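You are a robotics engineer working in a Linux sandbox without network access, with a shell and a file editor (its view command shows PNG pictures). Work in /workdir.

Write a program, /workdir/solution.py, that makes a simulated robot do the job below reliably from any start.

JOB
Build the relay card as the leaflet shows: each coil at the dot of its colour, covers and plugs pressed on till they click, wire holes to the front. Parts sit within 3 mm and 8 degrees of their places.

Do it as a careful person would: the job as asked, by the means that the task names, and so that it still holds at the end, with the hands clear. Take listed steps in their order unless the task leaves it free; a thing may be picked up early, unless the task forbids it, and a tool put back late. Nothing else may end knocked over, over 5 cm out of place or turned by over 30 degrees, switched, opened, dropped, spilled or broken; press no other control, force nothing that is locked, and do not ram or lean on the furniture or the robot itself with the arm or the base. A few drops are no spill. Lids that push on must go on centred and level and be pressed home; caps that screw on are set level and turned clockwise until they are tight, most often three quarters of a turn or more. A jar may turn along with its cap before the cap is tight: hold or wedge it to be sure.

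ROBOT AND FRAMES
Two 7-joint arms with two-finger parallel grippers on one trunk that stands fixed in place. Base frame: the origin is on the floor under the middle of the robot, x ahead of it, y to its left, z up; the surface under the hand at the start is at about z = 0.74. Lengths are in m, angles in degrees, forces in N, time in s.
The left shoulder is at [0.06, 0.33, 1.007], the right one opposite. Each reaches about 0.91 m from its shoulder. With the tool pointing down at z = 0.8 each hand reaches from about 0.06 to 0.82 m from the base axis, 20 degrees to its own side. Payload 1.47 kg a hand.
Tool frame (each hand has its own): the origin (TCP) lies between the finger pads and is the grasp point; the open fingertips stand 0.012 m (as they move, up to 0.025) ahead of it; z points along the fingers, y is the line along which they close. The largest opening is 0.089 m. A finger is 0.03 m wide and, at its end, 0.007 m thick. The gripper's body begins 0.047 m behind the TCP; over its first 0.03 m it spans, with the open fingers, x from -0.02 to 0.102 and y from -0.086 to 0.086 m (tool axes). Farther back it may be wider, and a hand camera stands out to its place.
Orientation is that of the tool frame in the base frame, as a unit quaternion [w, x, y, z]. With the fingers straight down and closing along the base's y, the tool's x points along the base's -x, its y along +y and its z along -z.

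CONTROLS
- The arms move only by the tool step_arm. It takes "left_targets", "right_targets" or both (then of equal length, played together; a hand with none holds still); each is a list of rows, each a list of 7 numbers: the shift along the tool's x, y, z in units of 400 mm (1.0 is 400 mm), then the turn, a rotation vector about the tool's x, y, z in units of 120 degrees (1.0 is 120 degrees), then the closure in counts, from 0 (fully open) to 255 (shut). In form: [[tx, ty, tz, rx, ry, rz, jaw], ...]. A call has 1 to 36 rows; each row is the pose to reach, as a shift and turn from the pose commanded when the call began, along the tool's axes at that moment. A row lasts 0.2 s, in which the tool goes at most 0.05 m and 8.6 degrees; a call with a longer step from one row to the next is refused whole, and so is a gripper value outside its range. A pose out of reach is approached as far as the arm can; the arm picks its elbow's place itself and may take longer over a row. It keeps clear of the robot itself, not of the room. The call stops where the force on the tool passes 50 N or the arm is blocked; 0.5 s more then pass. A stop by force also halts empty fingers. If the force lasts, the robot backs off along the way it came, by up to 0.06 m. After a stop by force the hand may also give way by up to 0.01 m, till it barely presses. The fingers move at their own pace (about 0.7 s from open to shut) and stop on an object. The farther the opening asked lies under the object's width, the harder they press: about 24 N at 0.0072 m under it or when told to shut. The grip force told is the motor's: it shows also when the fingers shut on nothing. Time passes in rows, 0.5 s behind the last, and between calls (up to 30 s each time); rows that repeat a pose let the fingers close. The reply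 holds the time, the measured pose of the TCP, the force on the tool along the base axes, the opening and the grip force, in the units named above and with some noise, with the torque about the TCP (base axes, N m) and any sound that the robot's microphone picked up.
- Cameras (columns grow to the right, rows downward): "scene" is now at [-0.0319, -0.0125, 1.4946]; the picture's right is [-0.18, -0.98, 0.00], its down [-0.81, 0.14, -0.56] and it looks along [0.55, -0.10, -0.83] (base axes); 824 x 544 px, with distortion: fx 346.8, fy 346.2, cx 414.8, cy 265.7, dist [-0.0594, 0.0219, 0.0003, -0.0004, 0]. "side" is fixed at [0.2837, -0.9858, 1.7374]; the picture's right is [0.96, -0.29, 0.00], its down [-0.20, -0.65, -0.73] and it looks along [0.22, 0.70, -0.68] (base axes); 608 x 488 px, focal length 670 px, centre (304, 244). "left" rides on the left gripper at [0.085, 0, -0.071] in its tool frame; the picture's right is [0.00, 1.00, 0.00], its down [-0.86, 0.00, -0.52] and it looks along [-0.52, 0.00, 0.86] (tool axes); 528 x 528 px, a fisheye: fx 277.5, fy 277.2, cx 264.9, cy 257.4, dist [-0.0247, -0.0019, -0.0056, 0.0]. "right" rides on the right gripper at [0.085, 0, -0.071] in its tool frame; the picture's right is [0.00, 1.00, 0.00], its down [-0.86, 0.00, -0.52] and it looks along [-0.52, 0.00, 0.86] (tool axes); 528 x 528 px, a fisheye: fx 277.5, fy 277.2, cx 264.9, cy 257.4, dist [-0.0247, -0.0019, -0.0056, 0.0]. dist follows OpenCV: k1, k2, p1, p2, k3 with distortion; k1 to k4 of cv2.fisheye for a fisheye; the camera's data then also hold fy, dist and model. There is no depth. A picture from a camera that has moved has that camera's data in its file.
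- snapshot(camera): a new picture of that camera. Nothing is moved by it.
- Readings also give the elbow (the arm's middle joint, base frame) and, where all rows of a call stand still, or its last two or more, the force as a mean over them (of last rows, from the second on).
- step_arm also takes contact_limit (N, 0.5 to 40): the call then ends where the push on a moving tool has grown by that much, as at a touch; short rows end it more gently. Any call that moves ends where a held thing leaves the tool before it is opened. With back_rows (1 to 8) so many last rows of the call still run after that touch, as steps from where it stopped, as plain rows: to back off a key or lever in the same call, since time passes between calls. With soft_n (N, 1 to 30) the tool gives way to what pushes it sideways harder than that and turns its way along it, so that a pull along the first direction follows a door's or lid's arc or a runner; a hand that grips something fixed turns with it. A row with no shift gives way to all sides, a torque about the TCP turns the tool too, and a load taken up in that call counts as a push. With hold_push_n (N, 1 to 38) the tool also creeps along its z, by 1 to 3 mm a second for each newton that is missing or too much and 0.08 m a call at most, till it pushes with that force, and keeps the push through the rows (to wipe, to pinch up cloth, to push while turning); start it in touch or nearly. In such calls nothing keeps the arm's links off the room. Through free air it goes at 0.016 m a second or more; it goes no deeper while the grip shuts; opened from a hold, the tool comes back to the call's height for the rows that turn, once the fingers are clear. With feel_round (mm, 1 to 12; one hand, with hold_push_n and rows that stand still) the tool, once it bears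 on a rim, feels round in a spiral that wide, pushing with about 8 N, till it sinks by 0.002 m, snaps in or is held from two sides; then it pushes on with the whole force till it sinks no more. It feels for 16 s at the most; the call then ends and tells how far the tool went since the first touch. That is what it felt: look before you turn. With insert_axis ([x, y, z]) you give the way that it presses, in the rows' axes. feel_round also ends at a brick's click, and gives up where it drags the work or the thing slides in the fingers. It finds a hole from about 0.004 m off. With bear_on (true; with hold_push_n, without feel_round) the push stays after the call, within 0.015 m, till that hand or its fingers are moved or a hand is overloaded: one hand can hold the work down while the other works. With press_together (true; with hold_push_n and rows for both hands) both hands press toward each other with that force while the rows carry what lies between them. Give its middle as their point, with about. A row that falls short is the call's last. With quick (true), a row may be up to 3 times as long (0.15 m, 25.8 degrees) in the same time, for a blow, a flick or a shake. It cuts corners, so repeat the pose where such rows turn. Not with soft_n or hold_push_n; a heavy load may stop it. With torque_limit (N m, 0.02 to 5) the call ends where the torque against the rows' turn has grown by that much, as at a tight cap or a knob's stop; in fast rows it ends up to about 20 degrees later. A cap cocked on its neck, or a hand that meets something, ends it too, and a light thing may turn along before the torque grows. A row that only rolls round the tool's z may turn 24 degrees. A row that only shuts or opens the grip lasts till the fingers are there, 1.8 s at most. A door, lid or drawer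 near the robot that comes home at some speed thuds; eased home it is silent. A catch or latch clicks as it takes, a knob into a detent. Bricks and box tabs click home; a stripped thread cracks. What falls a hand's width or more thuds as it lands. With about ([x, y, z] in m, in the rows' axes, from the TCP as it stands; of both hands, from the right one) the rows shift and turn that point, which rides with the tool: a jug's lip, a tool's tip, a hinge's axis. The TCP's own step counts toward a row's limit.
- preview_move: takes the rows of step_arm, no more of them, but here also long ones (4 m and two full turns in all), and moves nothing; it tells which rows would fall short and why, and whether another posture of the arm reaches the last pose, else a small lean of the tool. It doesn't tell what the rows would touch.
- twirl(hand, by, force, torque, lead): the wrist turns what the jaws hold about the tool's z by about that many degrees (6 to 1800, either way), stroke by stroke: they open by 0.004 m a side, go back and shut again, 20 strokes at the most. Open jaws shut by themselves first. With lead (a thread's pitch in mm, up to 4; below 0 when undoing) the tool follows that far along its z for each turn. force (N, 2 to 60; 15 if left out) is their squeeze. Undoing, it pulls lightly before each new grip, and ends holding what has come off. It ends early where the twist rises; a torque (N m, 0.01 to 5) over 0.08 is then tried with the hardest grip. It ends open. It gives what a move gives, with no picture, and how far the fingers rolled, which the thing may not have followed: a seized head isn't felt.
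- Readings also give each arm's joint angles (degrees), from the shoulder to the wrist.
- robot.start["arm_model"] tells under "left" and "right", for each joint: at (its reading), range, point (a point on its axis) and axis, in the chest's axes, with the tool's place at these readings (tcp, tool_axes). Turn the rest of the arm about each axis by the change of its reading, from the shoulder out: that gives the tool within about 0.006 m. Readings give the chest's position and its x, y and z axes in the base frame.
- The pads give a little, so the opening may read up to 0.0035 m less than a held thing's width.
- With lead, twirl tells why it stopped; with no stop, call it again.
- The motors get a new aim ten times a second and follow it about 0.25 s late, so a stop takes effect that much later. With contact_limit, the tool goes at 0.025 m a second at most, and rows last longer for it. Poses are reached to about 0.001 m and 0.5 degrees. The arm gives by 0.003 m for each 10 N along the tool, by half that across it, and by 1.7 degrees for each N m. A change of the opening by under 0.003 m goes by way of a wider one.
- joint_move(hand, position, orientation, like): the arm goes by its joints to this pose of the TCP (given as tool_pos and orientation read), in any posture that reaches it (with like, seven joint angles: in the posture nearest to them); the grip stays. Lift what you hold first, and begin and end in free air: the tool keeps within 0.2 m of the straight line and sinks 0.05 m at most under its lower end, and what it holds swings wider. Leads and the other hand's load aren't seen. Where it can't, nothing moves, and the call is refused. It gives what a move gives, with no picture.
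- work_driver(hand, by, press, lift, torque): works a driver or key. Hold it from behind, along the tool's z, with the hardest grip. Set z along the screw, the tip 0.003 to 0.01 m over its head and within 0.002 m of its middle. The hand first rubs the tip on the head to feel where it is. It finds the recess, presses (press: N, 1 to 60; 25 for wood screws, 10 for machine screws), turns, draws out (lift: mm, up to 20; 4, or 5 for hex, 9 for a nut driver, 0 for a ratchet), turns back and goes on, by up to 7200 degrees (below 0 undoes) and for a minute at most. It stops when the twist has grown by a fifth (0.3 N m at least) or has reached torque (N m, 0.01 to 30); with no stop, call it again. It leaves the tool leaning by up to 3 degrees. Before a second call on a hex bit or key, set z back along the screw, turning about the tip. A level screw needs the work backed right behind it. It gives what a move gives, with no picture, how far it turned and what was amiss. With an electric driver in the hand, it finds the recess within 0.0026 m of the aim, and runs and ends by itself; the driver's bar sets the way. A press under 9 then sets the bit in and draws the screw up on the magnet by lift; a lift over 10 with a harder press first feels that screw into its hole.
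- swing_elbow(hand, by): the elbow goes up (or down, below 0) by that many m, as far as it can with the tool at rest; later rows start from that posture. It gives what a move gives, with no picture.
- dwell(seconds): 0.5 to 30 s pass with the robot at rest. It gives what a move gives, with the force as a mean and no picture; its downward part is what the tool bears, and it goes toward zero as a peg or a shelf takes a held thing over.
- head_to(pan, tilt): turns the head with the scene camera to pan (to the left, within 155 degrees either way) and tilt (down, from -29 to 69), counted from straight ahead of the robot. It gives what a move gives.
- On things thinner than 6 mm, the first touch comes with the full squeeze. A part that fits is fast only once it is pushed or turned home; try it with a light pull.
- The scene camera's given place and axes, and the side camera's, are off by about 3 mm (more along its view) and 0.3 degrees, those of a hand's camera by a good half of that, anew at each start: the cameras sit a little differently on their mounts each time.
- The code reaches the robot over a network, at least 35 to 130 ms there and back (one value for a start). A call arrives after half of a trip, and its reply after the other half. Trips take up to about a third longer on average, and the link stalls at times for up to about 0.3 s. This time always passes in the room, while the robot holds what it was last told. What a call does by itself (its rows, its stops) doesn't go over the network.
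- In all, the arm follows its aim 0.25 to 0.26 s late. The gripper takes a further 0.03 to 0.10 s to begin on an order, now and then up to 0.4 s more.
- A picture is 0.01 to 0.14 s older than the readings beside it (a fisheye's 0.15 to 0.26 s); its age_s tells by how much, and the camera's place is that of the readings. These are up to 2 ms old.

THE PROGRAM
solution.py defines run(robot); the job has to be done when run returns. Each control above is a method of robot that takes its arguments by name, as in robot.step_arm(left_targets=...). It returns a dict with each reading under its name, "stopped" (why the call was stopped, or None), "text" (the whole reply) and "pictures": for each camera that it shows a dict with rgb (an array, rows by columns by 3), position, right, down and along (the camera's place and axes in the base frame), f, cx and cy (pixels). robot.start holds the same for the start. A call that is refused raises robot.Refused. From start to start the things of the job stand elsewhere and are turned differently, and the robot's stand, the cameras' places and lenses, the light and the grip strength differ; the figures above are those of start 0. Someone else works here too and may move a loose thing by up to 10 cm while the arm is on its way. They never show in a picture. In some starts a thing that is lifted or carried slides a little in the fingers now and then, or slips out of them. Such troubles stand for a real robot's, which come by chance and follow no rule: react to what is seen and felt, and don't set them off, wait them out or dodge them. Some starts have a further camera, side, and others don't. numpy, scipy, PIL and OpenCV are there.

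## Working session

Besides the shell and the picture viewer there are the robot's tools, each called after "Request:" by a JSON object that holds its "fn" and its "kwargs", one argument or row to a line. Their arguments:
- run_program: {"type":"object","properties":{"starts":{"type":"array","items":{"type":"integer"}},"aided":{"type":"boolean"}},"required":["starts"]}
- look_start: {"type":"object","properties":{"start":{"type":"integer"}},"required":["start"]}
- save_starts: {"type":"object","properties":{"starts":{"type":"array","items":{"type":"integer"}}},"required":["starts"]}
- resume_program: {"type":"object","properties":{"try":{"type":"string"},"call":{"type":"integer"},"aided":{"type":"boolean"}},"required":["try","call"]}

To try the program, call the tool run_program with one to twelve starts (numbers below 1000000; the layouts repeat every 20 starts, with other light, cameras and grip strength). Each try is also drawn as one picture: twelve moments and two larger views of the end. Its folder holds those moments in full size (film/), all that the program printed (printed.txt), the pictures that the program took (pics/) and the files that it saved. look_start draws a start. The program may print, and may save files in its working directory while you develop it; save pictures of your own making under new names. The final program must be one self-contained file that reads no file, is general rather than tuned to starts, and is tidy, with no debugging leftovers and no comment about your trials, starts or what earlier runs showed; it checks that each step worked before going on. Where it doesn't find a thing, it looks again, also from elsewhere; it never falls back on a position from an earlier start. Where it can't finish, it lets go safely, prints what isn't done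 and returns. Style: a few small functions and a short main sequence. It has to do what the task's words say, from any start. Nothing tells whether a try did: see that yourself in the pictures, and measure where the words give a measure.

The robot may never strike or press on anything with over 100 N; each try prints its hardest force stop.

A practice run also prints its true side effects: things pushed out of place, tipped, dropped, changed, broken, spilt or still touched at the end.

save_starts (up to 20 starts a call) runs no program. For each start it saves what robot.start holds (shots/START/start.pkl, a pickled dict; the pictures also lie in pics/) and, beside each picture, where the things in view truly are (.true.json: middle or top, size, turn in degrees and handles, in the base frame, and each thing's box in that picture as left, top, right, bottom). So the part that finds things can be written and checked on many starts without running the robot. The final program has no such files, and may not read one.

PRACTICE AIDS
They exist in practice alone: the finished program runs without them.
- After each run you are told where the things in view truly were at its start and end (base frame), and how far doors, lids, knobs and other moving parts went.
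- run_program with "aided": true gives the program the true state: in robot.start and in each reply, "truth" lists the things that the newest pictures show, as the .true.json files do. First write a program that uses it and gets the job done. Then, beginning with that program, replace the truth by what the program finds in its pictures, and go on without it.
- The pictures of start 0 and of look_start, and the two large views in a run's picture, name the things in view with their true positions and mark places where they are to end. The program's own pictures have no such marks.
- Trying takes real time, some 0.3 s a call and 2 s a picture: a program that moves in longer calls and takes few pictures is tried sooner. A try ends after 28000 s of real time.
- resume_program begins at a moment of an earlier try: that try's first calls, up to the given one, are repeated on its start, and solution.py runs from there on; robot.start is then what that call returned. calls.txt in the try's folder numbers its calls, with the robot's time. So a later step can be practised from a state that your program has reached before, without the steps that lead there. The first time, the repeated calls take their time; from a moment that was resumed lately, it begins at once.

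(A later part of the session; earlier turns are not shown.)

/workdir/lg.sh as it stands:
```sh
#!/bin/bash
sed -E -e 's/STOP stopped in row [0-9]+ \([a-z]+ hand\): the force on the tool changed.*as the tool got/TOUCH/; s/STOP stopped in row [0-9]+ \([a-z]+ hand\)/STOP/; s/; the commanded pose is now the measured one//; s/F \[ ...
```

Request:
{"fn": "run_program", "kwargs": {
  "starts": [141,143,144,145,147,149,152,153,155,156],
  "aided": true
}}

```text
start 141: the program ran to its end; ended at 1453 s after 673 calls; force stops 0; side effects: none; picture: runs/016_start141/film.png
truly, at the start (base frame, m): white coil middle [0.595, 0.23, 0.758], turned -90.0 degrees; relay armature middle [0.563, 0.367, 0.746], turned 104.0 degrees; purple coil middle [0.595, 0.285, 0.758], turned -90.0 degrees; relay armature middle [0.406, 0.045, 0.755], turned -8.0 degrees; purple coil middle [0.54, 0.23, 0.758], turned -90.0 degrees; relay armature middle [0.627, 0.178, 0.755], turned 33.0 degrees; white coil middle [0.54, 0.285, 0.758], turned -90.0 degrees; relay armature middle [0.341, 0.261, 0.746], turned 100.0 degrees; clear relay cover middle [0.59, -0.16, 0.77], turned -90.0 degrees; green terminal plug middle [0.41, -0.03, 0.761], turned -90.0 degrees; clear relay cover middle [0.59, -0.23, 0.77], turned -90.0 degrees; green terminal plug middle [0.41, -0.08, 0.761], turned -90.0 degrees; clear relay cover middle [0.51, -0.16, 0.77], turned -90.0 degrees; green terminal plug middle [0.391, -0.112, 0.761], turned -172.0 degrees; clear relay cover middle [0.51, -0.23, 0.77], turned -90.0 degrees; green terminal plug middle [0.395, -0.149, 0.756], turned -169.0 degrees
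truly, at the end (base frame, m): white coil middle [0.554, 0.12, 0.769], turned 90.0 degrees; relay armature middle [0.56, 0.0, 0.787], turned -90.0 degrees; purple coil middle [0.554, 0.06, 0.769], turned 90.0 degrees; relay armature middle [0.56, -0.061, 0.787], turned -87.0 degrees; purple coil middle [0.554, 0.0, 0.769], turned 90.0 degrees; relay armature middle [0.56, 0.12, 0.787], turned -90.0 degrees; white coil middle [0.554, -0.06, 0.769], turned -90.0 degrees; relay armature middle [0.56, 0.059, 0.787], turned -90.0 degrees; clear relay cover middle [0.559, 0.06, 0.777], turned 89.0 degrees; green terminal plug middle [0.41, -0.03, 0.761], turned -90.0 degrees; clear relay cover middle [0.626, 0.007, 0.77], turned -180.0 degrees; green terminal plug middle [0.41, -0.08, 0.761], turned -90.0 degrees; clear relay cover middle [0.559, 0.12, 0.777], turned -90.0 degrees; green terminal plug middle [0.391, -0.112, 0.761], turned -172.0 degrees; clear relay cover middle [0.559, 0.0, 0.777], turned -90.0 degrees; green terminal plug middle [0.395, -0.149, 0.756], turned -169.0 degrees
216 Setback: STRESS drop armature.
425 Setback: STRESS drop cover.
597 Setback: the cover is no longer where it was.
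673 Traceback (most recent call last):
  File "solution.py", line 1411, in run
    try: _run(_Robot(robot))
         ~~~~^^^^^^^^^^^^^^^
  File "solution.py", line 1321, in run
    build(bench)
    ~~~~~^^^^^^^
  File "solution.py", line 1311, in build
    fill(bench, bench.empty_seats()[0])
    ~~~~^^^^^^^^^^^^^^^^^^^^^^^^^^^^^^^
  File "solution.py", line 1434, in fill
    if time.process_time() > 1000: raise _Cap('cap')
                                   ^^^^^^^^^^^^^^^^^
<run_path>._Cap: cap

start 143: the program ran to its end; ended at 1413 s after 691 calls; force stops 0; side effects: none; picture: runs/016_start143/film.png
truly, at the start (base frame, m): white coil middle [0.545, 0.23, 0.758], turned -90.0 degrees; relay armature middle [0.319, 0.064, 0.755], turned -35.0 degrees; purple coil middle [0.545, 0.285, 0.758], turned -90.0 degrees; relay armature middle [0.608, 0.318, 0.746], turned -31.0 degrees; purple coil middle [0.49, 0.23, 0.758], turned -90.0 degrees; relay armature middle [0.318, -0.056, 0.755], turned -160.0 degrees; white coil middle [0.49, 0.285, 0.758], turned -90.0 degrees; relay armature middle [0.318, 0.343, 0.751], turned -71.0 degrees; clear relay cover middle [0.54, -0.16, 0.77], turned -90.0 degrees; green terminal plug middle [0.36, -0.03, 0.761], turned -90.0 degrees; clear relay cover middle [0.54, -0.23, 0.77], turned -90.0 degrees; green terminal plug middle [0.36, -0.08, 0.761], turned -90.0 degrees; clear relay cover middle [0.46, -0.16, 0.77], turned -90.0 degrees; green terminal plug middle [0.36, -0.13, 0.761], turned -90.0 degrees; clear relay cover middle [0.46, -0.23, 0.77], turned -90.0 degrees; green terminal plug middle [0.36, -0.18, 0.761], turned -90.0 degrees
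truly, at the end (base frame, m): white coil middle [0.504, -0.06, 0.769], turned -90.0 degrees; relay armature middle [0.51, 0.0, 0.787], turned -91.0 degrees; purple coil middle [0.504, 0.06, 0.769], turned 90.0 degrees; relay armature middle [0.511, 0.12, 0.787], turned -91.0 degrees; purple coil middle [0.504, 0.0, 0.769], turned -90.0 degrees; relay armature middle [0.51, 0.06, 0.787], turned -91.0 degrees; white coil middle [0.504, 0.12, 0.769], turned -90.0 degrees; relay armature middle [0.51, -0.06, 0.787], turned -92.0 degrees; clear relay cover middle [0.509, 0.0, 0.777], turned -90.0 degrees; green terminal plug middle [0.45, -0.06, 0.765], turned -90.0 degrees; clear relay cover middle [0.509, 0.06, 0.777], turned 90.0 degrees; green terminal plug middle [0.45, 0.12, 0.765], turned -90.0 degrees; clear relay cover middle [0.509, 0.12, 0.777], turned -90.0 degrees; green terminal plug middle [0.45, 0.06, 0.765], turned -90.0 degrees; clear relay cover middle [0.509, -0.06, 0.777], turned 90.0 degrees; green terminal plug middle [0.45, 0.0, 0.765], turned -90.0 degrees
133 Setback: STRESS drop purple coil.
504 Setback: STRESS drop plug.
691 The card is built.

start 144: the program ran to its end; ended at 1666 s after 753 calls; force stops 0; side effects: none; picture: runs/016_start144/film.png
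truly, at the start (base frame, m): white coil middle [0.495, 0.18, 0.758], turned -90.0 degrees; relay armature middle [0.282, -0.022, 0.755], turned 35.0 degrees; purple coil middle [0.495, 0.235, 0.758], turned -90.0 degrees; relay armature middle [0.324, 0.151, 0.755], turned 56.0 degrees; purple coil middle [0.419, 0.173, 0.758], turned 40.0 degrees; relay armature middle [0.357, 0.243, 0.759], turned -155.0 degrees; white coil middle [0.44, 0.235, 0.758], turned -90.0 degrees; relay armature middle [0.246, 0.28, 0.751], turned 79.0 degrees; clear relay cover middle [0.49, -0.21, 0.77], turned -90.0 degrees; green terminal plug middle [0.31, -0.08, 0.761], turned -90.0 degrees; clear relay cover middle [0.49, -0.28, 0.77], turned -90.0 degrees; green terminal plug middle [0.31, -0.13, 0.761], turned -90.0 degrees; clear relay cover middle [0.41, -0.21, 0.77], turned -90.0 degrees; green terminal plug middle [0.31, -0.18, 0.761], turned -90.0 degrees; clear relay cover middle [0.41, -0.28, 0.77], turned -90.0 degrees; green terminal plug middle [0.292, -0.246, 0.761], turned 49.0 degrees
truly, at the end (base frame, m): white coil middle [0.454, 0.07, 0.769], turned 90.0 degrees; relay armature middle [0.46, -0.05, 0.787], turned -90.0 degrees; purple coil middle [0.454, 0.01, 0.769], turned 90.0 degrees; relay armature middle [0.46, 0.07, 0.787], turned -90.0 degrees; purple coil middle [0.454, -0.05, 0.769], turned 90.0 degrees; relay armature middle [0.46, 0.01, 0.787], turned -91.0 degrees; white coil middle [0.453, -0.11, 0.769], turned -90.0 degrees; relay armature middle [0.46, -0.11, 0.787], turned -91.0 degrees; clear relay cover middle [0.459, -0.11, 0.777], turned -90.0 degrees; green terminal plug middle [0.399, -0.05, 0.765], turned -91.0 degrees; clear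 relay cover middle [0.459, -0.05, 0.777], turned 90.0 degrees; green terminal plug middle [0.4, 0.01, 0.765], turned -90.0 degrees; clear relay cover middle [0.459, 0.07, 0.777], turned -90.0 degrees; green terminal plug middle [0.4, -0.11, 0.765], turned -90.0 degrees; clear relay cover middle [0.459, 0.01, 0.777], turned -91.0 degrees; green terminal plug middle [0.4, 0.069, 0.765], turned -90.0 degrees
105 Setback: STRESS drop white coil.
416 Setback: stopped (right hand): the held thing left the tool; the commanded pose is now the measured one.
611 Setback: STRESS drop plug.
753 The card is built.

start 145: the program ran to its end; ended at 1475 s after 610 calls; force stops 0; side effects: none; picture: runs/016_start145/film.png
truly, at the start (base frame, m): white coil middle [0.545, 0.18, 0.758], turned -90.0 degrees; relay armature middle [0.379, 0.295, 0.746], turned 106.0 degrees; purple coil middle [0.545, 0.235, 0.758], turned -90.0 degrees; relay armature middle [0.335, 0.104, 0.755], turned -41.0 degrees; purple coil middle [0.49, 0.18, 0.758], turned -90.0 degrees; relay armature middle [0.3, -0.101, 0.752], turned -43.0 degrees; white coil middle [0.49, 0.235, 0.758], turned -90.0 degrees; relay armature middle [0.333, 0.225, 0.755], turned 118.0 degrees; clear relay cover middle [0.54, -0.21, 0.77], turned -90.0 degrees; green terminal plug middle [0.36, -0.08, 0.761], turned -90.0 degrees; clear relay cover middle [0.54, -0.28, 0.77], turned -90.0 degrees; green terminal plug middle [0.367, -0.148, 0.761], turned -90.0 degrees; clear relay cover middle [0.443, -0.193, 0.77], turned -56.0 degrees; green terminal plug middle [0.36, -0.18, 0.761], turned -90.0 degrees; clear relay cover middle [0.46, -0.28, 0.77], turned -90.0 degrees; green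 terminal plug middle [0.36, -0.23, 0.761], turned -90.0 degrees
truly, at the end (base frame, m): white coil middle [0.504, -0.11, 0.769], turned -90.0 degrees; relay armature middle [0.511, 0.011, 0.787], turned -90.0 degrees; purple coil middle [0.504, 0.01, 0.769], turned 90.0 degrees; relay armature middle [0.353, -0.034, 0.755], turned -82.0 degrees; purple coil middle [0.504, -0.05, 0.769], turned -91.0 degrees; relay armature middle [0.511, 0.07, 0.787], turned -90.0 degrees; white coil middle [0.504, 0.07, 0.769], turned -90.0 degrees; relay armature middle [0.511, -0.05, 0.787], turned -90.0 degrees; clear relay cover middle [0.54, -0.21, 0.77], turned -90.0 degrees; green terminal plug middle [0.36, -0.08, 0.761], turned -90.0 degrees; clear relay cover middle [0.54, -0.28, 0.77], turned -90.0 degrees; green terminal plug middle [0.367, -0.148, 0.761], turned -90.0 degrees; clear relay cover middle [0.443, -0.193, 0.77], turned -56.0 degrees; green terminal plug middle [0.36, -0.18, 0.761], turned -90.0 degrees; clear relay cover middle [0.46, -0.28, 0.77], turned -90.0 degrees; green terminal plug middle [0.36, -0.23, 0.761], turned -90.0 degrees
290 Setback: STRESS drop armature.
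610 Setback: the armature is no longer where it was.
610 Traceback (most recent call last):
  File "solution.py", line 1411, in run
    try: _run(_Robot(robot))
         ~~~~^^^^^^^^^^^^^^^
  File "solution.py", line 1321, in run
    build(bench)
    ~~~~~^^^^^^^
  File "solution.py", line 1307, in build
    bench.take_stock()
    ~~~~~~~~~~~~~~~~^^
  File "solution.py", line 1444, in _stock
    if time.process_time() > 1000: raise _Cap('cap')
                                   ^^^^^^^^^^^^^^^^^
<run_path>._Cap: cap

start 147: the program ran to its end; ended at 1715 s after 730 calls; force stops 0; side effects: none; picture: runs/016_start147/film.png
truly, at the start (base frame, m): white coil middle [0.495, 0.18, 0.758], turned -90.0 degrees; relay armature middle [0.314, 0.003, 0.755], turned -82.0 degrees; purple coil middle [0.495, 0.235, 0.758], turned -90.0 degrees; relay armature middle [0.273, 0.122, 0.755], turned 167.0 degrees; purple coil middle [0.44, 0.18, 0.758], turned -90.0 degrees; relay armature middle [0.281, 0.311, 0.746], turned -51.0 degrees; white coil middle [0.44, 0.235, 0.758], turned -90.0 degrees; relay armature middle [0.261, -0.113, 0.755], turned 135.0 degrees; clear relay cover middle [0.49, -0.21, 0.77], turned -90.0 degrees; green terminal plug middle [0.31, -0.08, 0.761], turned -90.0 degrees; clear relay cover middle [0.49, -0.28, 0.77], turned -90.0 degrees; green terminal plug middle [0.324, -0.103, 0.756], turned -162.0 degrees; clear relay cover middle [0.41, -0.21, 0.77], turned -90.0 degrees; green terminal plug middle [0.31, -0.18, 0.761], turned -90.0 degrees; clear relay cover middle [0.41, -0.28, 0.77], turned -90.0 degrees; green terminal plug middle [0.31, -0.23, 0.761], turned -90.0 degrees
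truly, at the end (base frame, m): white coil middle [0.454, 0.071, 0.769], turned 90.0 degrees; relay armature middle [0.461, -0.049, 0.787], turned -90.0 degrees; purple coil middle [0.454, 0.01, 0.769], turned -90.0 degrees; relay armature middle [0.46, 0.011, 0.787], turned -90.0 degrees; purple coil middle [0.454, -0.05, 0.769], turned 90.0 degrees; relay armature middle [0.358, 0.006, 0.755], turned -83.0 degrees; white coil middle [0.454, -0.11, 0.769], turned 90.0 degrees; relay armature middle [0.46, 0.071, 0.787], turned -90.0 degrees; clear relay cover middle [0.49, -0.21, 0.77], turned -90.0 degrees; green terminal plug middle [0.31, -0.08, 0.761], turned -90.0 degrees; clear relay cover middle [0.49, -0.28, 0.77], turned -90.0 degrees; green terminal plug middle [0.324, -0.103, 0.756], turned -162.0 degrees; clear relay cover middle [0.41, -0.21, 0.77], turned -90.0 degrees; green terminal plug middle [0.31, -0.18, 0.761], turned -90.0 degrees; clear relay cover middle [0.41, -0.28, 0.77], turned -90.0 degrees; green terminal plug middle [0.31, -0.23, 0.761], turned -90.0 degrees
207 Setback: STRESS drop armature.
595 Setback: the armature isn't in its seat.
730 Setback: stopped (left hand): the held thing left the tool; the commanded pose is now the measured one.
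730 Traceback (most recent call last):
  File "solution.py", line 1411, in run
    try: _run(_Robot(robot))
         ~~~~^^^^^^^^^^^^^^^
  File "solution.py", line 1321, in run
    build(bench)
    ~~~~~^^^^^^^
  File "solution.py", line 1307, in build
    bench.take_stock()
    ~~~~~~~~~~~~~~~~^^
  File "solution.py", line 1444, in _stock
    if time.process_time() > 1000: raise _Cap('cap')
                                   ^^^^^^^^^^^^^^^^^
<run_path>._Cap: cap

start 149: the program ran to its end; ended at 1617 s after 710 calls; force stops 0; side effects: none; picture: runs/016_start149/film.png
truly, at the start (base frame, m): white coil middle [0.545, 0.18, 0.758], turned -90.0 degrees; relay armature middle [0.293, -0.027, 0.751], turned 36.0 degrees; purple coil middle [0.545, 0.235, 0.758], turned -90.0 degrees; relay armature middle [0.432, 0.173, 0.755], turned 145.0 degrees; purple coil middle [0.49, 0.18, 0.758], turned -90.0 degrees; relay armature middle [0.367, 0.318, 0.746], turned -115.0 degrees; white coil middle [0.47, 0.236, 0.758], turned 152.0 degrees; relay armature middle [0.358, 0.241, 0.761], turned -56.0 degrees; clear relay cover middle [0.54, -0.21, 0.77], turned -90.0 degrees; green terminal plug middle [0.36, -0.08, 0.761], turned -90.0 degrees; clear relay cover middle [0.54, -0.29, 0.77], turned -21.0 degrees; green terminal plug middle [0.36, -0.13, 0.761], turned -90.0 degrees; clear relay cover middle [0.46, -0.21, 0.77], turned -90.0 degrees; green terminal plug middle [0.36, -0.18, 0.761], turned -90.0 degrees; clear relay cover middle [0.46, -0.28, 0.77], turned -90.0 degrees; green terminal plug middle [0.332, -0.224, 0.756], turned -73.0 degrees
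truly, at the end (base frame, m): white coil middle [0.504, -0.11, 0.769], turned -90.0 degrees; relay armature middle [0.511, -0.11, 0.787], turned -90.0 degrees; purple coil middle [0.504, 0.01, 0.769], turned -90.0 degrees; relay armature middle [0.511, 0.01, 0.787], turned -90.0 degrees; purple coil middle [0.505, -0.05, 0.769], turned 90.0 degrees; relay armature middle [0.511, 0.069, 0.787], turned -90.0 degrees; white coil middle [0.504, 0.07, 0.769], turned 90.0 degrees; relay armature middle [0.511, -0.05, 0.787], turned -90.0 degrees; clear relay cover middle [0.509, -0.05, 0.777], turned 90.0 degrees; green terminal plug middle [0.45, 0.01, 0.765], turned -92.0 degrees; clear relay cover middle [0.509, 0.01, 0.777], turned 90.0 degrees; green terminal plug middle [0.355, -0.011, 0.761], turned 60.0 degrees; clear relay cover middle [0.509, 0.07, 0.777], turned -90.0 degrees; green terminal plug middle [0.45, 0.07, 0.765], turned -90.0 degrees; clear relay cover middle [0.509, -0.11, 0.777], turned -90.0 degrees; green terminal plug middle [0.334, -0.224, 0.756], turned -73.0 degrees
187 Setback: STRESS drop white coil.
607 Setback: STRESS drop plug.
710 Setback: stopped (right hand): the held thing left the tool; the commanded pose is now the measured one.
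710 Traceback (most recent call last):
  File "solution.py", line 1411, in run
    try: _run(_Robot(robot))
         ~~~~^^^^^^^^^^^^^^^
  File "solution.py", line 1321, in run
    build(bench)
    ~~~~~^^^^^^^
  File "solution.py", line 1307, in build
    bench.take_stock()
    ~~~~~~~~~~~~~~~~^^
  File "solution.py", line 1444, in _stock
    if time.process_time() > 1000: raise _Cap('cap')
                                   ^^^^^^^^^^^^^^^^^
<run_path>._Cap: cap

start 152: the program ran to its end; ended at 1586 s after 748 calls; force stops 0; side effects: none; picture: runs/016_start152/film.png
truly, at the start (base frame, m): white coil middle [0.495, 0.08, 0.758], turned -90.0 degrees; relay armature middle [0.226, 0.094, 0.746], turned 90.0 degrees; purple coil middle [0.495, 0.135, 0.758], turned -90.0 degrees; relay armature middle [0.357, 0.191, 0.751], turned 85.0 degrees; purple coil middle [0.424, 0.067, 0.758], turned -152.0 degrees; relay armature middle [0.554, 0.185, 0.75], turned -7.0 degrees; white coil middle [0.44, 0.135, 0.758], turned -90.0 degrees; relay armature middle [0.229, -0.057, 0.746], turned 68.0 degrees; clear relay cover middle [0.49, -0.31, 0.77], turned -90.0 degrees; green terminal plug middle [0.31, -0.18, 0.761], turned -90.0 degrees; clear relay cover middle [0.49, -0.38, 0.77], turned -90.0 degrees; green terminal plug middle [0.31, -0.23, 0.761], turned -90.0 degrees; clear relay cover middle [0.426, -0.3, 0.77], turned -62.0 degrees; green terminal plug middle [0.31, -0.28, 0.761], turned -90.0 degrees; clear relay cover middle [0.41, -0.38, 0.77], turned -90.0 degrees; green terminal plug middle [0.31, -0.33, 0.761], turned -90.0 degrees
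truly, at the end (base frame, m): white coil middle [0.454, -0.21, 0.769], turned 90.0 degrees; relay armature middle [0.46, -0.09, 0.787], turned -90.0 degrees; purple coil middle [0.454, -0.09, 0.769], turned -90.0 degrees; relay armature middle [0.461, -0.15, 0.787], turned -90.0 degrees; purple coil middle [0.454, -0.15, 0.769], turned -90.0 degrees; relay armature middle [0.461, -0.21, 0.787], turned -90.0 degrees; white coil middle [0.454, -0.03, 0.769], turned -90.0 degrees; relay armature middle [0.461, -0.03, 0.787], turned -90.0 degrees; clear relay cover middle [0.459, -0.21, 0.777], turned -90.0 degrees; green terminal plug middle [0.4, -0.149, 0.765], turned -90.0 degrees; clear relay cover middle [0.459, -0.03, 0.777], turned -90.0 degrees; green terminal plug middle [0.399, -0.21, 0.765], turned -90.0 degrees; clear relay cover middle [0.459, -0.09, 0.777], turned 90.0 degrees; green terminal plug middle [0.4, -0.029, 0.765], turned -90.0 degrees; clear relay cover middle [0.459, -0.15, 0.777], turned 90.0 degrees; green terminal plug middle [0.4, -0.09, 0.765], turned -90.0 degrees
221 Setback: STRESS drop armature.
353 Setback: the cover is no longer where it was.
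664 Setback: STRESS drop plug.
748 The card is built.

start 153: the program ran to its end; ended at 1626 s after 716 calls; force stops 0; side effects: none; picture: runs/016_start153/film.png
truly, at the start (base frame, m): white coil middle [0.495, 0.18, 0.758], turned -90.0 degrees; relay armature middle [0.555, 0.243, 0.751], turned -19.0 degrees; purple coil middle [0.495, 0.235, 0.758], turned -90.0 degrees; relay armature middle [0.348, 0.024, 0.755], turned -163.0 degrees; purple coil middle [0.44, 0.18, 0.758], turned -90.0 degrees; relay armature middle [0.527, 0.299, 0.746], turned 104.0 degrees; white coil middle [0.425, 0.22, 0.758], turned -14.0 degrees; relay armature middle [0.269, -0.01, 0.755], turned -54.0 degrees; clear relay cover middle [0.49, -0.21, 0.77], turned -90.0 degrees; green terminal plug middle [0.31, -0.08, 0.761], turned -90.0 degrees; clear relay cover middle [0.49, -0.28, 0.77], turned -90.0 degrees; green terminal plug middle [0.31, -0.13, 0.761], turned -90.0 degrees; clear relay cover middle [0.41, -0.21, 0.77], turned -90.0 degrees; green terminal plug middle [0.329, -0.199, 0.761], turned 175.0 degrees; clear relay cover middle [0.41, -0.28, 0.77], turned -90.0 degrees; green terminal plug middle [0.31, -0.23, 0.761], turned -90.0 degrees
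truly, at the end (base frame, m): white coil middle [0.454, -0.11, 0.769], turned 90.0 degrees; relay armature middle [0.46, -0.109, 0.787], turned -90.0 degrees; purple coil middle [0.454, -0.05, 0.769], turned -89.0 degrees; relay armature middle [0.46, 0.01, 0.787], turned -90.0 degrees; purple coil middle [0.454, 0.011, 0.769], turned -90.0 degrees; relay armature middle [0.46, -0.05, 0.787], turned -86.0 degrees; white coil middle [0.454, 0.071, 0.769], turned -90.0 degrees; relay armature middle [0.46, 0.071, 0.787], turned -90.0 degrees; clear relay cover middle [0.49, -0.21, 0.77], turned -90.0 degrees; green terminal plug middle [0.31, -0.08, 0.761], turned -90.0 degrees; clear relay cover middle [0.49, -0.28, 0.77], turned -90.0 degrees; green terminal plug middle [0.31, -0.13, 0.761], turned -90.0 degrees; clear relay cover middle [0.356, -0.02, 0.774], turned 79.0 degrees; green terminal plug middle [0.329, -0.199, 0.761], turned 175.0 degrees; clear relay cover middle [0.41, -0.28, 0.77], turned -90.0 degrees; green terminal plug middle [0.31, -0.23, 0.761], turned -90.0 degrees
104 Setback: STRESS drop white coil.
363 Setback: the armature is no longer where it was.
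547 Setback: STRESS drop cover.
640 Setback: the cover is no longer where it was.
716 Traceback (most recent call last):
  File "solution.py", line 1411, in run
    try: _run(_Robot(robot))
         ~~~~^^^^^^^^^^^^^^^
  File "solution.py", line 1321, in run
    build(bench)
    ~~~~~^^^^^^^
  File "solution.py", line 1311, in build
    fill(bench, bench.empty_seats()[0])
    ~~~~^^^^^^^^^^^^^^^^^^^^^^^^^^^^^^^
  File "solution.py", line 1434, in fill
    if time.process_time() > 1000: raise _Cap('cap')
                                   ^^^^^^^^^^^^^^^^^
<run_path>._Cap: cap

start 155: the program ran to its end; ended at 1647 s after 785 calls; force stops 0; side effects: none; picture: runs/016_start155/film.png
truly, at the start (base frame, m): white coil middle [0.545, 0.18, 0.758], turned -90.0 degrees; relay armature middle [0.306, 0.238, 0.754], turned -62.0 degrees; purple coil middle [0.545, 0.235, 0.758], turned -90.0 degrees; relay armature middle [0.358, 0.066, 0.761], turned 109.0 degrees; purple coil middle [0.49, 0.18, 0.758], turned -90.0 degrees; relay armature middle [0.276, 0.101, 0.746], turned -93.0 degrees; white coil middle [0.493, 0.253, 0.758], turned -7.0 degrees; relay armature middle [0.544, 0.332, 0.746], turned 170.0 degrees; clear relay cover middle [0.54, -0.21, 0.77], turned -90.0 degrees; green terminal plug middle [0.36, -0.08, 0.761], turned -90.0 degrees; clear relay cover middle [0.54, -0.28, 0.77], turned -90.0 degrees; green terminal plug middle [0.354, -0.148, 0.761], turned 76.0 degrees; clear relay cover middle [0.46, -0.21, 0.77], turned -90.0 degrees; green terminal plug middle [0.36, -0.18, 0.761], turned -90.0 degrees; clear relay cover middle [0.449, -0.293, 0.77], turned -47.0 degrees; green terminal plug middle [0.36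, -0.23, 0.761], turned -90.0 degrees
truly, at the end (base frame, m): white coil middle [0.504, 0.07, 0.769], turned 90.0 degrees; relay armature middle [0.511, -0.109, 0.787], turned -92.0 degrees; purple coil middle [0.504, 0.01, 0.769], turned 90.0 degrees; relay armature middle [0.51, -0.05, 0.787], turned -90.0 degrees; purple coil middle [0.504, -0.05, 0.769], turned 90.0 degrees; relay armature middle [0.511, 0.07, 0.787], turned -90.0 degrees; white coil middle [0.504, -0.11, 0.769], turned -90.0 degrees; relay armature middle [0.51, 0.01, 0.787], turned -90.0 degrees; clear relay cover middle [0.509, -0.05, 0.777], turned -90.0 degrees; green terminal plug middle [0.36, -0.08, 0.761], turned -90.0 degrees; clear relay cover middle [0.509, 0.07, 0.777], turned 90.0 degrees; green terminal plug middle [0.444, 0.034, 0.763], turned -78.0 degrees; clear relay cover middle [0.509, -0.11, 0.777], turned 90.0 degrees; green terminal plug middle [0.36, -0.18, 0.761], turned -90.0 degrees; clear relay cover middle [0.509, 0.01, 0.777], turned 89.0 degrees; green terminal plug middle [0.36, -0.23, 0.761], turned -90.0 degrees
256 Setback: STRESS drop armature.
360 Setback: the armature is no longer where it was.
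482 Setback: stopped (right hand): the held thing left the tool; the commanded pose is now the measured one.
734 Setback: STRESS drop plug.
785 Traceback (most recent call last):
  File "solution.py", line 1411, in run
    try: _run(_Robot(robot))
         ~~~~^^^^^^^^^^^^^^^
  File "solution.py", line 1321, in run
    build(bench)
    ~~~~~^^^^^^^
  File "solution.py", line 1311, in build
    fill(bench, bench.empty_seats()[0])
    ~~~~^^^^^^^^^^^^^^^^^^^^^^^^^^^^^^^
  File "solution.py", line 1434, in fill
    if time.process_time() > 1000: raise _Cap('cap')
                                   ^^^^^^^^^^^^^^^^^
<run_path>._Cap: cap

start 156: the program ran to its end; ended at 1572 s after 762 calls; force stops 0; side effects: none; picture: runs/016_start156/film.png
truly, at the start (base frame, m): white coil middle [0.601, 0.214, 0.758], turned -149.0 degrees; relay armature middle [0.343, 0.085, 0.746], turned -1.0 degrees; purple coil middle [0.595, 0.285, 0.758], turned -90.0 degrees; relay armature middle [0.678, 0.298, 0.746], turned -49.0 degrees; purple coil middle [0.54, 0.23, 0.758], turned -90.0 degrees; relay armature middle [0.392, 0.35, 0.746], turned 123.0 degrees; white coil middle [0.54, 0.285, 0.758], turned -90.0 degrees; relay armature middle [0.371, 0.202, 0.755], turned -13.0 degrees; clear relay cover middle [0.59, -0.16, 0.77], turned -90.0 degrees; green terminal plug middle [0.423, -0.011, 0.761], turned -58.0 degrees; clear relay cover middle [0.597, -0.241, 0.77], turned 106.0 degrees; green terminal plug middle [0.41, -0.08, 0.761], turned -90.0 degrees; clear relay cover middle [0.51, -0.16, 0.77], turned -90.0 degrees; green terminal plug middle [0.41, -0.13, 0.761], turned -90.0 degrees; clear relay cover middle [0.519, -0.238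, 0.77], turned 11.0 degrees; green terminal plug middle [0.41, -0.18, 0.761], turned -90.0 degrees
truly, at the end (base frame, m): white coil middle [0.554, 0.12, 0.769], turned -90.0 degrees; relay armature middle [0.56, 0.059, 0.787], turned -90.0 degrees; purple coil middle [0.553, 0.06, 0.769], turned -90.0 degrees; relay armature middle [0.56, 0.119, 0.787], turned -90.0 degrees; purple coil middle [0.554, 0.0, 0.769], turned -90.0 degrees; relay armature middle [0.56, -0.001, 0.787], turned -89.0 degrees; white coil middle [0.554, -0.06, 0.769], turned 90.0 degrees; relay armature middle [0.561, -0.06, 0.787], turned -90.0 degrees; clear relay cover middle [0.559, 0.06, 0.777], turned -90.0 degrees; green terminal plug middle [0.499, -0.06, 0.765], turned -91.0 degrees; clear relay cover middle [0.559, -0.06, 0.777], turned 90.0 degrees; green terminal plug middle [0.499, 0.06, 0.765], turned -90.0 degrees; clear relay cover middle [0.559, 0.12, 0.777], turned 90.0 degrees; green terminal plug middle [0.499, 0.0, 0.765], turned -90.0 degrees; clear relay cover middle [0.559, 0.0, 0.777], turned -90.0 degrees; green terminal plug middle [0.5, 0.12, 0.765], turned -90.0 degrees
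233 Setback: STRESS drop armature.
544 Setback: STRESS drop plug.
762 The card is built.
```

```bash
cd /workdir; for r in 145 147; do echo "#### $r"; ./lg.sh 016_start$r | sed -n '/STRESS drop arm/,$p' | grep -E "^> (plan_|set_d|insert)|^PRINT|^==|^> update" | grep -v "set_down" | sed -E 's/armature/arm/g' | cut -c1-215 | head -75; done
```

```text
#### 145
PRINT Setback: STRESS drop arm.
> update [v306 v309 v312 v315 v318 v321 v324 v327] [arm(-14.2 1.3 14.1|124.7 34.2 -177.6)0.64] n 16 cpu78.4
> update [v332 v335 v338 v341 v344 v347 v350 v353] [cover(51.3 -260.0 -3.3|179.9 0 0)1.23 cover(-46.2 -173.1 -3.1|-145.4 0 0)1.20 cover(50.7 -189.9 -3.2|-179.8 0 0.0)1.17 cover(-28.4 -259.7 -2.0|-179.8 0 0)1.12 plug
> update [v356 v359] [] n 16 cpu27.5
> update [v362 v365] [arm(-14.6 1.7 14.4|124.0 33.6 -178.9)0.79] n 16 cpu34.4
> update [v368 v371] [] n 16 cpu22.4
== 371 fill arm(14.3 -90.0 28.5|0 0 0.0)1.00
> plan_move -> [arm(-14.6 1.7 14.4|124.0 33.6 -178.9)0.79 right G[34.9 (-23.2 0 -8.4|180.0 -45.0 180.0) w21.6 o28] (-142.8 10.0 18.3|0 90.0 0) False] cpu2.3
> update [v374 v377] [arm(-14.4 1.6 14.7|124.0 33.8 -179.7)0.81] n 16 cpu44.6
> update [v374 v377 v380 v383] [arm(-14.5 1.5 14.6|123.7 33.9 179.3)0.84] n 16 cpu52.5
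> plan_move -> [arm(-14.5 1.5 14.6|123.7 33.9 179.3)0.84 right G[34.9 (-23.2 0 -8.4|180.0 -45.0 180.0) w21.6 o28] (-142.8 10.0 18.3|0 90.0 0) False] cpu2.4
> plan_move -> [arm(-142.8 10.0 18.3|0 90.0 0)1.00 left G[1.5 (-15.0 0 22.8|0.0 -45.0 0) w21.6 o34] (-138.3 10.0 6.0|0.0 25.0 0) False] cpu0.4
> update [v404 v407] [] n 15 cpu1.1
> update [v404 v407 v410 v413] [plug(-130.0 -60.7 -3.2|0.2 0 0)0.88 arm(-113.5 10.0 10.0|179.0 0 -180.0)0.75] n 16 cpu21.4
> update [v404 v407 v410 v413 v416 v419] [arm(-113.6 9.8 9.9|179.1 0 -180.0)0.74 plug(-130.2 -61.3 -3.5|0.8 0 0)0.85] n 16 cpu61.6
> plan_move -> [arm(-113.6 9.8 9.9|179.1 0 -180.0)0.74 left G[15.8 (-10.4 0 -16.8|180.0 -45.0 180.0) w21.6 o34] (-142.8 10.0 18.3|0 90.0 0) False] cpu4.0
> plan_move -> [arm(-142.8 10.0 18.3|0 90.0 0)1.00 left G[1.5 (-15.0 0 22.8|0.0 -45.0 0) w21.6 o34] (-138.3 10.0 6.0|0.0 25.0 0) False] cpu0.4
> update [v441 v444] [] n 15 cpu2.2
> update [v441 v444 v447 v450] [arm(-113.0 9.7 9.9|179.4 0 -180.0)0.76 plug(-130.2 -60.8 -3.4|-0.1 0 0)0.86] n 16 cpu29.3
> update [v441 v444 v447 v450 v453 v456] [arm(-113.0 9.6 9.9|179.2 0 -180.0)0.76 plug(-130.1 -60.9 -3.2|1.3 0 0)0.87] n 16 cpu53.5
> plan_move -> [arm(-113.0 9.6 9.9|179.2 0 -180.0)0.76 left G[15.8 (-10.4 0 -16.8|180.0 -45.0 180.0) w21.6 o34] (-142.8 10.0 18.3|0 90.0 0) False] cpu4.9
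> plan_move -> [arm(-142.8 10.0 18.3|0 90.0 0)1.00 left G[1.5 (-15.0 0 22.8|0.0 -45.0 0) w21.6 o34] (-138.3 10.0 6.0|0.0 25.0 0) False] cpu0.4
> update [v477 v480] [arm(-123.9 10.3 9.9|-1.1 0 180.0)0.69] n 16 cpu3.4
> update [v477 v480 v483 v486] [plug(-129.8 -60.4 -3.2|0.2 0 0)0.88 arm(-112.5 10.1 9.8|179.1 0 -180.0)0.75] n 16 cpu30.9
> update [v477 v480 v483 v486 v489 v492] [arm(-112.5 10.0 9.8|179.4 0 -180.0)0.76 plug(-130.2 -61.5 -3.8|0.6 0 0)0.84] n 16 cpu41.0
> plan_move -> [arm(-112.5 10.0 9.8|179.4 0 -180.0)0.76 left G[15.8 (-10.4 0 -16.8|180.0 -45.0 180.0) w21.6 o34] (-142.8 10.0 18.3|0 90.0 0) False] cpu1.7
> plan_move -> [arm(-142.8 10.0 18.3|0 90.0 0)1.00 left G[1.5 (-15.0 0 22.8|0.0 -45.0 0) w21.6 o34] (-138.3 10.0 6.0|0.0 25.0 0) False] cpu0.3
> update [v514 v517] [] n 15 cpu1.3
> update [v514 v517 v520 v523] [plug(-130.8 -61.8 -4.5|-0.6 0 0)0.92 arm(-113.7 9.0 9.4|-180.0 0 -180.0)0.69] n 16 cpu20.2
> update [v514 v517 v520 v523 v526 v529] [arm(-113.5 9.1 9.8|179.4 0 180.0)0.73] n 16 cpu47.0
> plan_move -> [arm(-113.5 9.1 9.8|179.4 0 180.0)0.73 left G[15.8 (-10.4 0 -16.8|180.0 -45.0 180.0) w21.6 o34] (-142.8 10.0 18.3|0 90.0 0) False] cpu1.7
> plan_move -> [arm(-142.8 10.0 18.3|0 90.0 0)1.00 left G[1.5 (-15.0 0 22.8|0.0 -45.0 0) w21.6 o34] (-138.3 10.0 6.0|0.0 25.0 0) False] cpu0.2
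> update [v550 v553] [] n 15 cpu1.3
> update [v550 v553 v556 v559] [plug(-129.6 -60.5 -3.0|-0.2 0 0)0.80 arm(-113.7 9.6 9.8|179.2 0 -180.0)0.66] n 16 cpu23.6
> update [v550 v553 v556 v559 v562 v565] [arm(-113.8 9.5 9.7|179.5 0 -180.0)0.67] n 16 cpu43.7
> plan_move -> [arm(-113.8 9.5 9.7|179.5 0 -180.0)0.67 left G[15.8 (-10.4 0 -16.8|180.0 -45.0 180.0) w21.6 o34] (-142.8 10.0 18.3|0 90.0 0) False] cpu2.0
> plan_move -> [arm(-142.8 10.0 18.3|0 90.0 0)1.00 left G[1.5 (-15.0 0 22.8|0.0 -45.0 0) w21.6 o34] (-138.3 10.0 6.0|0.0 25.0 0) False] cpu0.4
> update [v587 v590] [arm(-124.8 10.0 10.3|-0.5 0 180.0)0.67] n 16 cpu2.7
> update [v587 v590 v593 v596] [arm(-113.4 10.1 9.8|-180.0 0 -180.0)0.76 plug(-130.2 -60.7 -3.5|-0.2 0 0)0.86] n 16 cpu25.2
> update [v587 v590 v593 v596 v599 v602] [arm(-113.4 10.1 9.9|-179.8 0 -180.0)0.75 plug(-130.2 -61.3 -3.4|0.9 0 0)0.85] n 16 cpu44.1
> plan_move -> [arm(-113.4 10.1 9.9|-179.8 0 -180.0)0.75 left G[15.8 (-10.4 0 -16.8|180.0 -45.0 180.0) w21.6 o34] (-142.8 10.0 18.3|0 90.0 0) False] cpu2.2
PRINT Setback: the arm is no longer where it was.
PRINT Traceback (most recent call last):
#### 147
PRINT Setback: STRESS drop arm.
> update [v223 v226 v229 v232 v235 v238 v241 v244] [arm(-165.5 147.6 -1.5|-104.0 0 0)1.03 arm(-132.3 22.1 -3.0|8.4 0 0.0)0.85 arm(-4.1 173.1 11.5|65.2 33.9 -179.1)0.76] n 16 cpu82.1
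> update [v249 v252 v255 v258 v261 v264 v267 v270] [cover(-29.9 -190.7 -3.4|-179.9 0 0)1.31 arm(-174.6 -88.7 -2.9|-134.7 0 0)1.11 cover(50.5 -260.5 -3.5|-0.8 0 0)1.21 cover(-29.9 -260.1 -2.6|-179.8 0 0)1.19 cover(50
> update [v273 v276] [] n 16 cpu19.4
> update [v279 v282] [] n 16 cpu17.0
> update [v285 v288] [] n 16 cpu25.0
== 288 fill arm(14.3 90.0 28.5|0 0 0.0)1.00
> plan_move -> [arm(-174.6 -88.7 -2.9|-134.7 0 0)1.11 right G[0.0 (0 0 29.0|0.0 0 0) w13.8 o26] (14.3 90.0 28.5|0 0 0.0) True] cpu0.1
> update [v291 v294] [arm(-174.1 -88.6 -2.3|-135.2 0 0)1.12 plug(-129.9 -60.2 -2.9|0.7 0 0)1.06 plug(-112.0 -95.0 4.1|-73.1 -90.0 0)1.12] n 16 cpu20.2
> plan_move -> [arm(-174.1 -88.6 -2.3|-135.2 0 0)1.12 right G[0.0 (0 0 29.0|0.0 0 0) w13.8 o26] (14.3 90.0 28.5|0 0 0.0) True] cpu0.1
> insert -> home cpu0.1
== 313 fill arm(14.3 30.0 28.5|0 0 0.0)1.00
> plan_move -> [arm(-165.5 147.6 -1.5|-104.0 0 0)1.03 left G[0.0 (0 0 29.0|0.0 0 0) w13.8 o26] (14.3 30.0 28.5|0 0 0.0) True] cpu0.1
> update [v318 v321] [arm(-166.0 147.5 -2.6|-102.6 0 0)1.14] n 16 cpu16.2
> plan_move -> [arm(-166.0 147.5 -2.6|-102.6 0 0)1.14 left G[0.0 (0 0 29.0|0.0 0 0) w13.8 o26] (14.3 30.0 28.5|0 0 0.0) True] cpu0.1
> insert -> home cpu0.0
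== 339 fill arm(14.3 -30.0 28.5|0 0 0.0)1.00
> plan_move -> [arm(-131.5 21.7 -2.8|8.0 0 0.0)0.73 left G[0.0 (0 0 29.0|0.0 0 0) w13.8 o26] (14.3 -30.0 28.5|0 0 0.0) True] cpu0.2
> update [v342 v345] [arm(-131.8 22.1 -3.0|7.8 0 0)1.13] n 16 cpu8.4
> plan_move -> [arm(-131.8 22.1 -3.0|7.8 0 0)1.13 left G[0.0 (0 0 29.0|0.0 0 0) w13.8 o26] (14.3 -30.0 28.5|0 0 0.0) True] cpu0.1
> insert -> home cpu0.0
== 363 fill arm(14.3 -90.0 28.5|0 0 0.0)1.00
> plan_move -> [arm(-4.1 173.1 11.5|65.2 33.9 -179.1)0.76 left G[9.4 (-14.7 0 -12.3|180.0 -60.0 180.0) w21.6 o34] (-142.8 10.0 18.3|0 90.0 0) False] cpu1.0
> update [v366 v369] [arm(-4.2 173.5 10.3|65.7 35.1 -177.3)0.77] n 16 cpu15.7
> update [v366 v369 v372 v375] [arm(-3.8 173.1 11.3|65.1 35.1 -178.3)0.73] n 16 cpu49.4
> update [v366 v369 v372 v375 v378 v381] [arm(-3.9 173.1 11.1|64.6 34.4 179.8)0.77] n 16 cpu49.3
> plan_move -> [arm(-3.9 173.1 11.1|64.6 34.4 179.8)0.77 left G[9.4 (-14.7 0 -12.3|180.0 -60.0 180.0) w21.6 o34] (-142.8 10.0 18.3|0 90.0 0) False] cpu1.0
> plan_move -> [arm(-142.8 10.0 18.3|0 90.0 0)1.00 left G[1.5 (-15.0 0 22.8|0.0 -45.0 0) w21.6 o34] (-138.3 10.0 6.0|0.0 25.0 0) False] cpu0.3
> update [v403 v406] [] n 15 cpu0.8
> update [v403 v406 v409 v412] [arm(-115.2 10.0 9.8|178.5 0 -180.0)0.81 plug(-129.9 -60.1 -3.1|1.2 0 0)0.91] n 16 cpu20.3
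> plan_move -> [arm(-115.2 10.0 9.8|178.5 0 -180.0)0.81 left G[15.8 (-10.4 0 -16.8|180.0 -45.0 180.0) w21.6 o34] (-142.8 10.0 18.3|0 90.0 0) False] cpu1.4
> plan_move -> [arm(-142.8 10.0 18.3|0 90.0 0)1.00 left G[1.5 (-15.0 0 22.8|0.0 -45.0 0) w21.6 o34] (-138.3 10.0 6.0|0.0 25.0 0) False] cpu0.5
> update [v435 v438] [] n 15 cpu1.8
> update [v435 v438 v441 v444] [arm(-116.1 10.3 9.9|179.8 0 -180.0)0.80] n 16 cpu33.7
> update [v435 v438 v441 v444 v447 v450] [arm(-116.2 10.3 9.7|180.0 0 -180.0)0.80] n 16 cpu57.4
> plan_move -> [arm(-116.2 10.3 9.7|180.0 0 -180.0)0.80 left G[15.8 (-10.4 0 -16.8|180.0 -45.0 180.0) w21.6 o34] (-142.8 10.0 18.3|0 90.0 0) False] cpu1.8
> plan_move -> [arm(-142.8 10.0 18.3|0 90.0 0)1.00 left G[1.5 (-15.0 0 22.8|0.0 -45.0 0) w21.6 o34] (-138.3 10.0 6.0|0.0 25.0 0) False] cpu0.4
> update [v472 v475] [] n 15 cpu1.6
> update [v472 v475 v478 v481] [arm(-116.4 11.1 9.8|-178.3 0 -180.0)0.82] n 16 cpu33.5
> plan_move -> [arm(-116.4 11.1 9.8|-178.3 0 -180.0)0.82 left G[15.8 (-10.4 0 -16.8|180.0 -45.0 180.0) w21.6 o34] (-142.8 10.0 18.3|0 90.0 0) False] cpu3.6
> plan_move -> [arm(-142.8 10.0 18.3|0 90.0 0)1.00 left G[1.5 (-15.0 0 22.8|0.0 -45.0 0) w21.6 o34] (-138.3 10.0 6.0|0.0 25.0 0) False] cpu0.5
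> update [v504 v507] [] n 15 cpu0.8
> update [v504 v507 v510 v513] [arm(-115.0 11.2 9.8|-179.3 0 -180.0)0.83 plug(-130.0 -60.1 -3.1|0.8 0 0)0.88] n 16 cpu18.9
> plan_move -> [arm(-115.0 11.2 9.8|-179.3 0 -180.0)0.83 left G[15.8 (-10.4 0 -16.8|180.0 -45.0 180.0) w21.6 o34] (-142.8 10.0 18.3|0 90.0 0) False] cpu3.1
> plan_move -> [arm(-142.8 10.0 18.3|0 90.0 0)1.00 left G[1.5 (-15.0 0 22.8|0.0 -45.0 0) w21.6 o34] (-138.3 10.0 6.0|0.0 25.0 0) False] cpu0.4
> update [v536 v539] [] n 15 cpu1.0
> update [v536 v539 v542 v545] [arm(-115.6 10.8 9.8|-179.3 0 -180.0)0.82] n 16 cpu19.4
> plan_move -> [arm(-115.6 10.8 9.8|-179.3 0 -180.0)0.82 left G[15.8 (-10.4 0 -16.8|180.0 -45.0 180.0) w21.6 o34] (-142.8 10.0 18.3|0 90.0 0) False] cpu2.3
> plan_move -> [arm(-142.8 10.0 18.3|0 90.0 0)1.00 left G[1.5 (-15.0 0 22.8|0.0 -45.0 0) w21.6 o34] (-138.3 10.0 6.0|0.0 25.0 0) False] cpu0.4
> update [v568 v571] [] n 15 cpu1.4
> update [v568 v571 v574 v577] [arm(-117.6 10.9 9.9|-179.6 0 -180.0)0.84] n 16 cpu20.0
> plan_move -> [arm(-117.6 10.9 9.9|-179.6 0 -180.0)0.84 left G[15.8 (-10.4 0 -16.8|180.0 -45.0 180.0) w21.6 o34] (-142.8 10.0 18.3|0 90.0 0) False] cpu2.2
PRINT Setback: the arm isn't in its seat.
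== 610 fill arm(14.3 -90.0 28.5|0 0 0.0)1.00
> plan_move -> [arm(-142.8 10.0 18.3|0 90.0 0)1.00 left G[1.5 (-15.0 0 22.8|0.0 -45.0 0) w21.6 o34] (-138.3 10.0 6.0|0.0 25.0 0) False] cpu0.3
> update [v613 v616] [arm(-115.5 9.9 9.8|-179.5 0 180.0)0.90 plug(-130.0 -60.4 -3.4|0 0 0)0.81] n 16 cpu5.2
> update [v613 v616 v619 v622] [arm(-115.6 9.7 9.5|-179.8 0 180.0)0.85 plug(-130.0 -60.3 -3.4|0.4 0 0)0.84] n 16 cpu17.8
> plan_move -> [arm(-115.6 9.7 9.5|-179.8 0 180.0)0.85 left G[15.8 (-10.4 0 -16.8|180.0 -45.0 180.0) w21.6 o34] (-142.8 10.0 18.3|0 90.0 0) False] cpu1.6
> plan_move -> [arm(-142.8 10.0 18.3|0 90.0 0)1.00 left G[1.5 (-15.0 0 22.8|0.0 -45.0 0) w21.6 o34] (-138.3 10.0 6.0|0.0 25.0 0) False] cpu0.4
> update [v644 v647] [plug(-130.1 -60.7 -3.6|-0.3 0 0)0.82] n 15 cpu3.4
> update [v644 v647 v650 v653] [arm(-116.5 9.0 9.4|179.7 0 -180.0)0.86 plug(-130.0 -60.4 -3.5|0.2 0 0)0.85] n 16 cpu40.1
> plan_move -> [arm(-116.5 9.0 9.4|179.7 0 -180.0)0.86 left G[15.8 (-10.4 0 -16.8|180.0 -45.0 180.0) w21.6 o34] (-142.8 10.0 18.3|0 90.0 0) False] cpu1.7
> plan_move -> [arm(-142.8 10.0 18.3|0 90.0 0)1.00 left G[1.5 (-15.0 0 22.8|0.0 -45.0 0) w21.6 o34] (-138.3 10.0 6.0|0.0 25.0 0) False] cpu0.3
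> update [v675 v678] [plug(-130.1 -60.7 -3.7|0.2 0 0)0.81] n 15 cpu3.7
> update [v675 v678 v681 v684] [arm(-116.6 10.8 9.6|-179.6 0 -180.0)0.85 plug(-130.0 -60.4 -3.6|0.7 0 0)0.85] n 16 cpu36.8
> plan_move -> [arm(-116.6 10.8 9.6|-179.6 0 -180.0)0.85 left G[15.8 (-10.4 0 -16.8|180.0 -45.0 180.0) w21.6 o34] (-142.8 10.0 18.3|0 90.0 0) False] cpu1.3
> plan_move -> [arm(-142.8 10.0 18.3|0 90.0 0)1.00 left G[1.5 (-15.0 0 22.8|0.0 -45.0 0) w21.6 o34] (-138.3 10.0 6.0|0.0 25.0 0) False] cpu0.2
> update [v706 v709] [plug(-129.6 -61.2 -4.0|0.0 0 0)0.84] n 15 cpu2.3
> update [v706 v709 v712 v715] [arm(-116.5 11.3 9.3|-179.3 0 -180.0)0.83 plug(-129.6 -61.0 -3.9|0.4 0 0)0.88] n 16 cpu25.6
> plan_move -> [arm(-116.5 11.3 9.3|-179.3 0 -180.0)0.83 left G[15.8 (-10.4 0 -16.8|180.0 -45.0 180.0) w21.6 o34] (-142.8 10.0 18.3|0 90.0 0) False] cpu1.3
PRINT Setback: stopped (left hand): the held thing left the tool.
PRINT Traceback (most recent call last):
```

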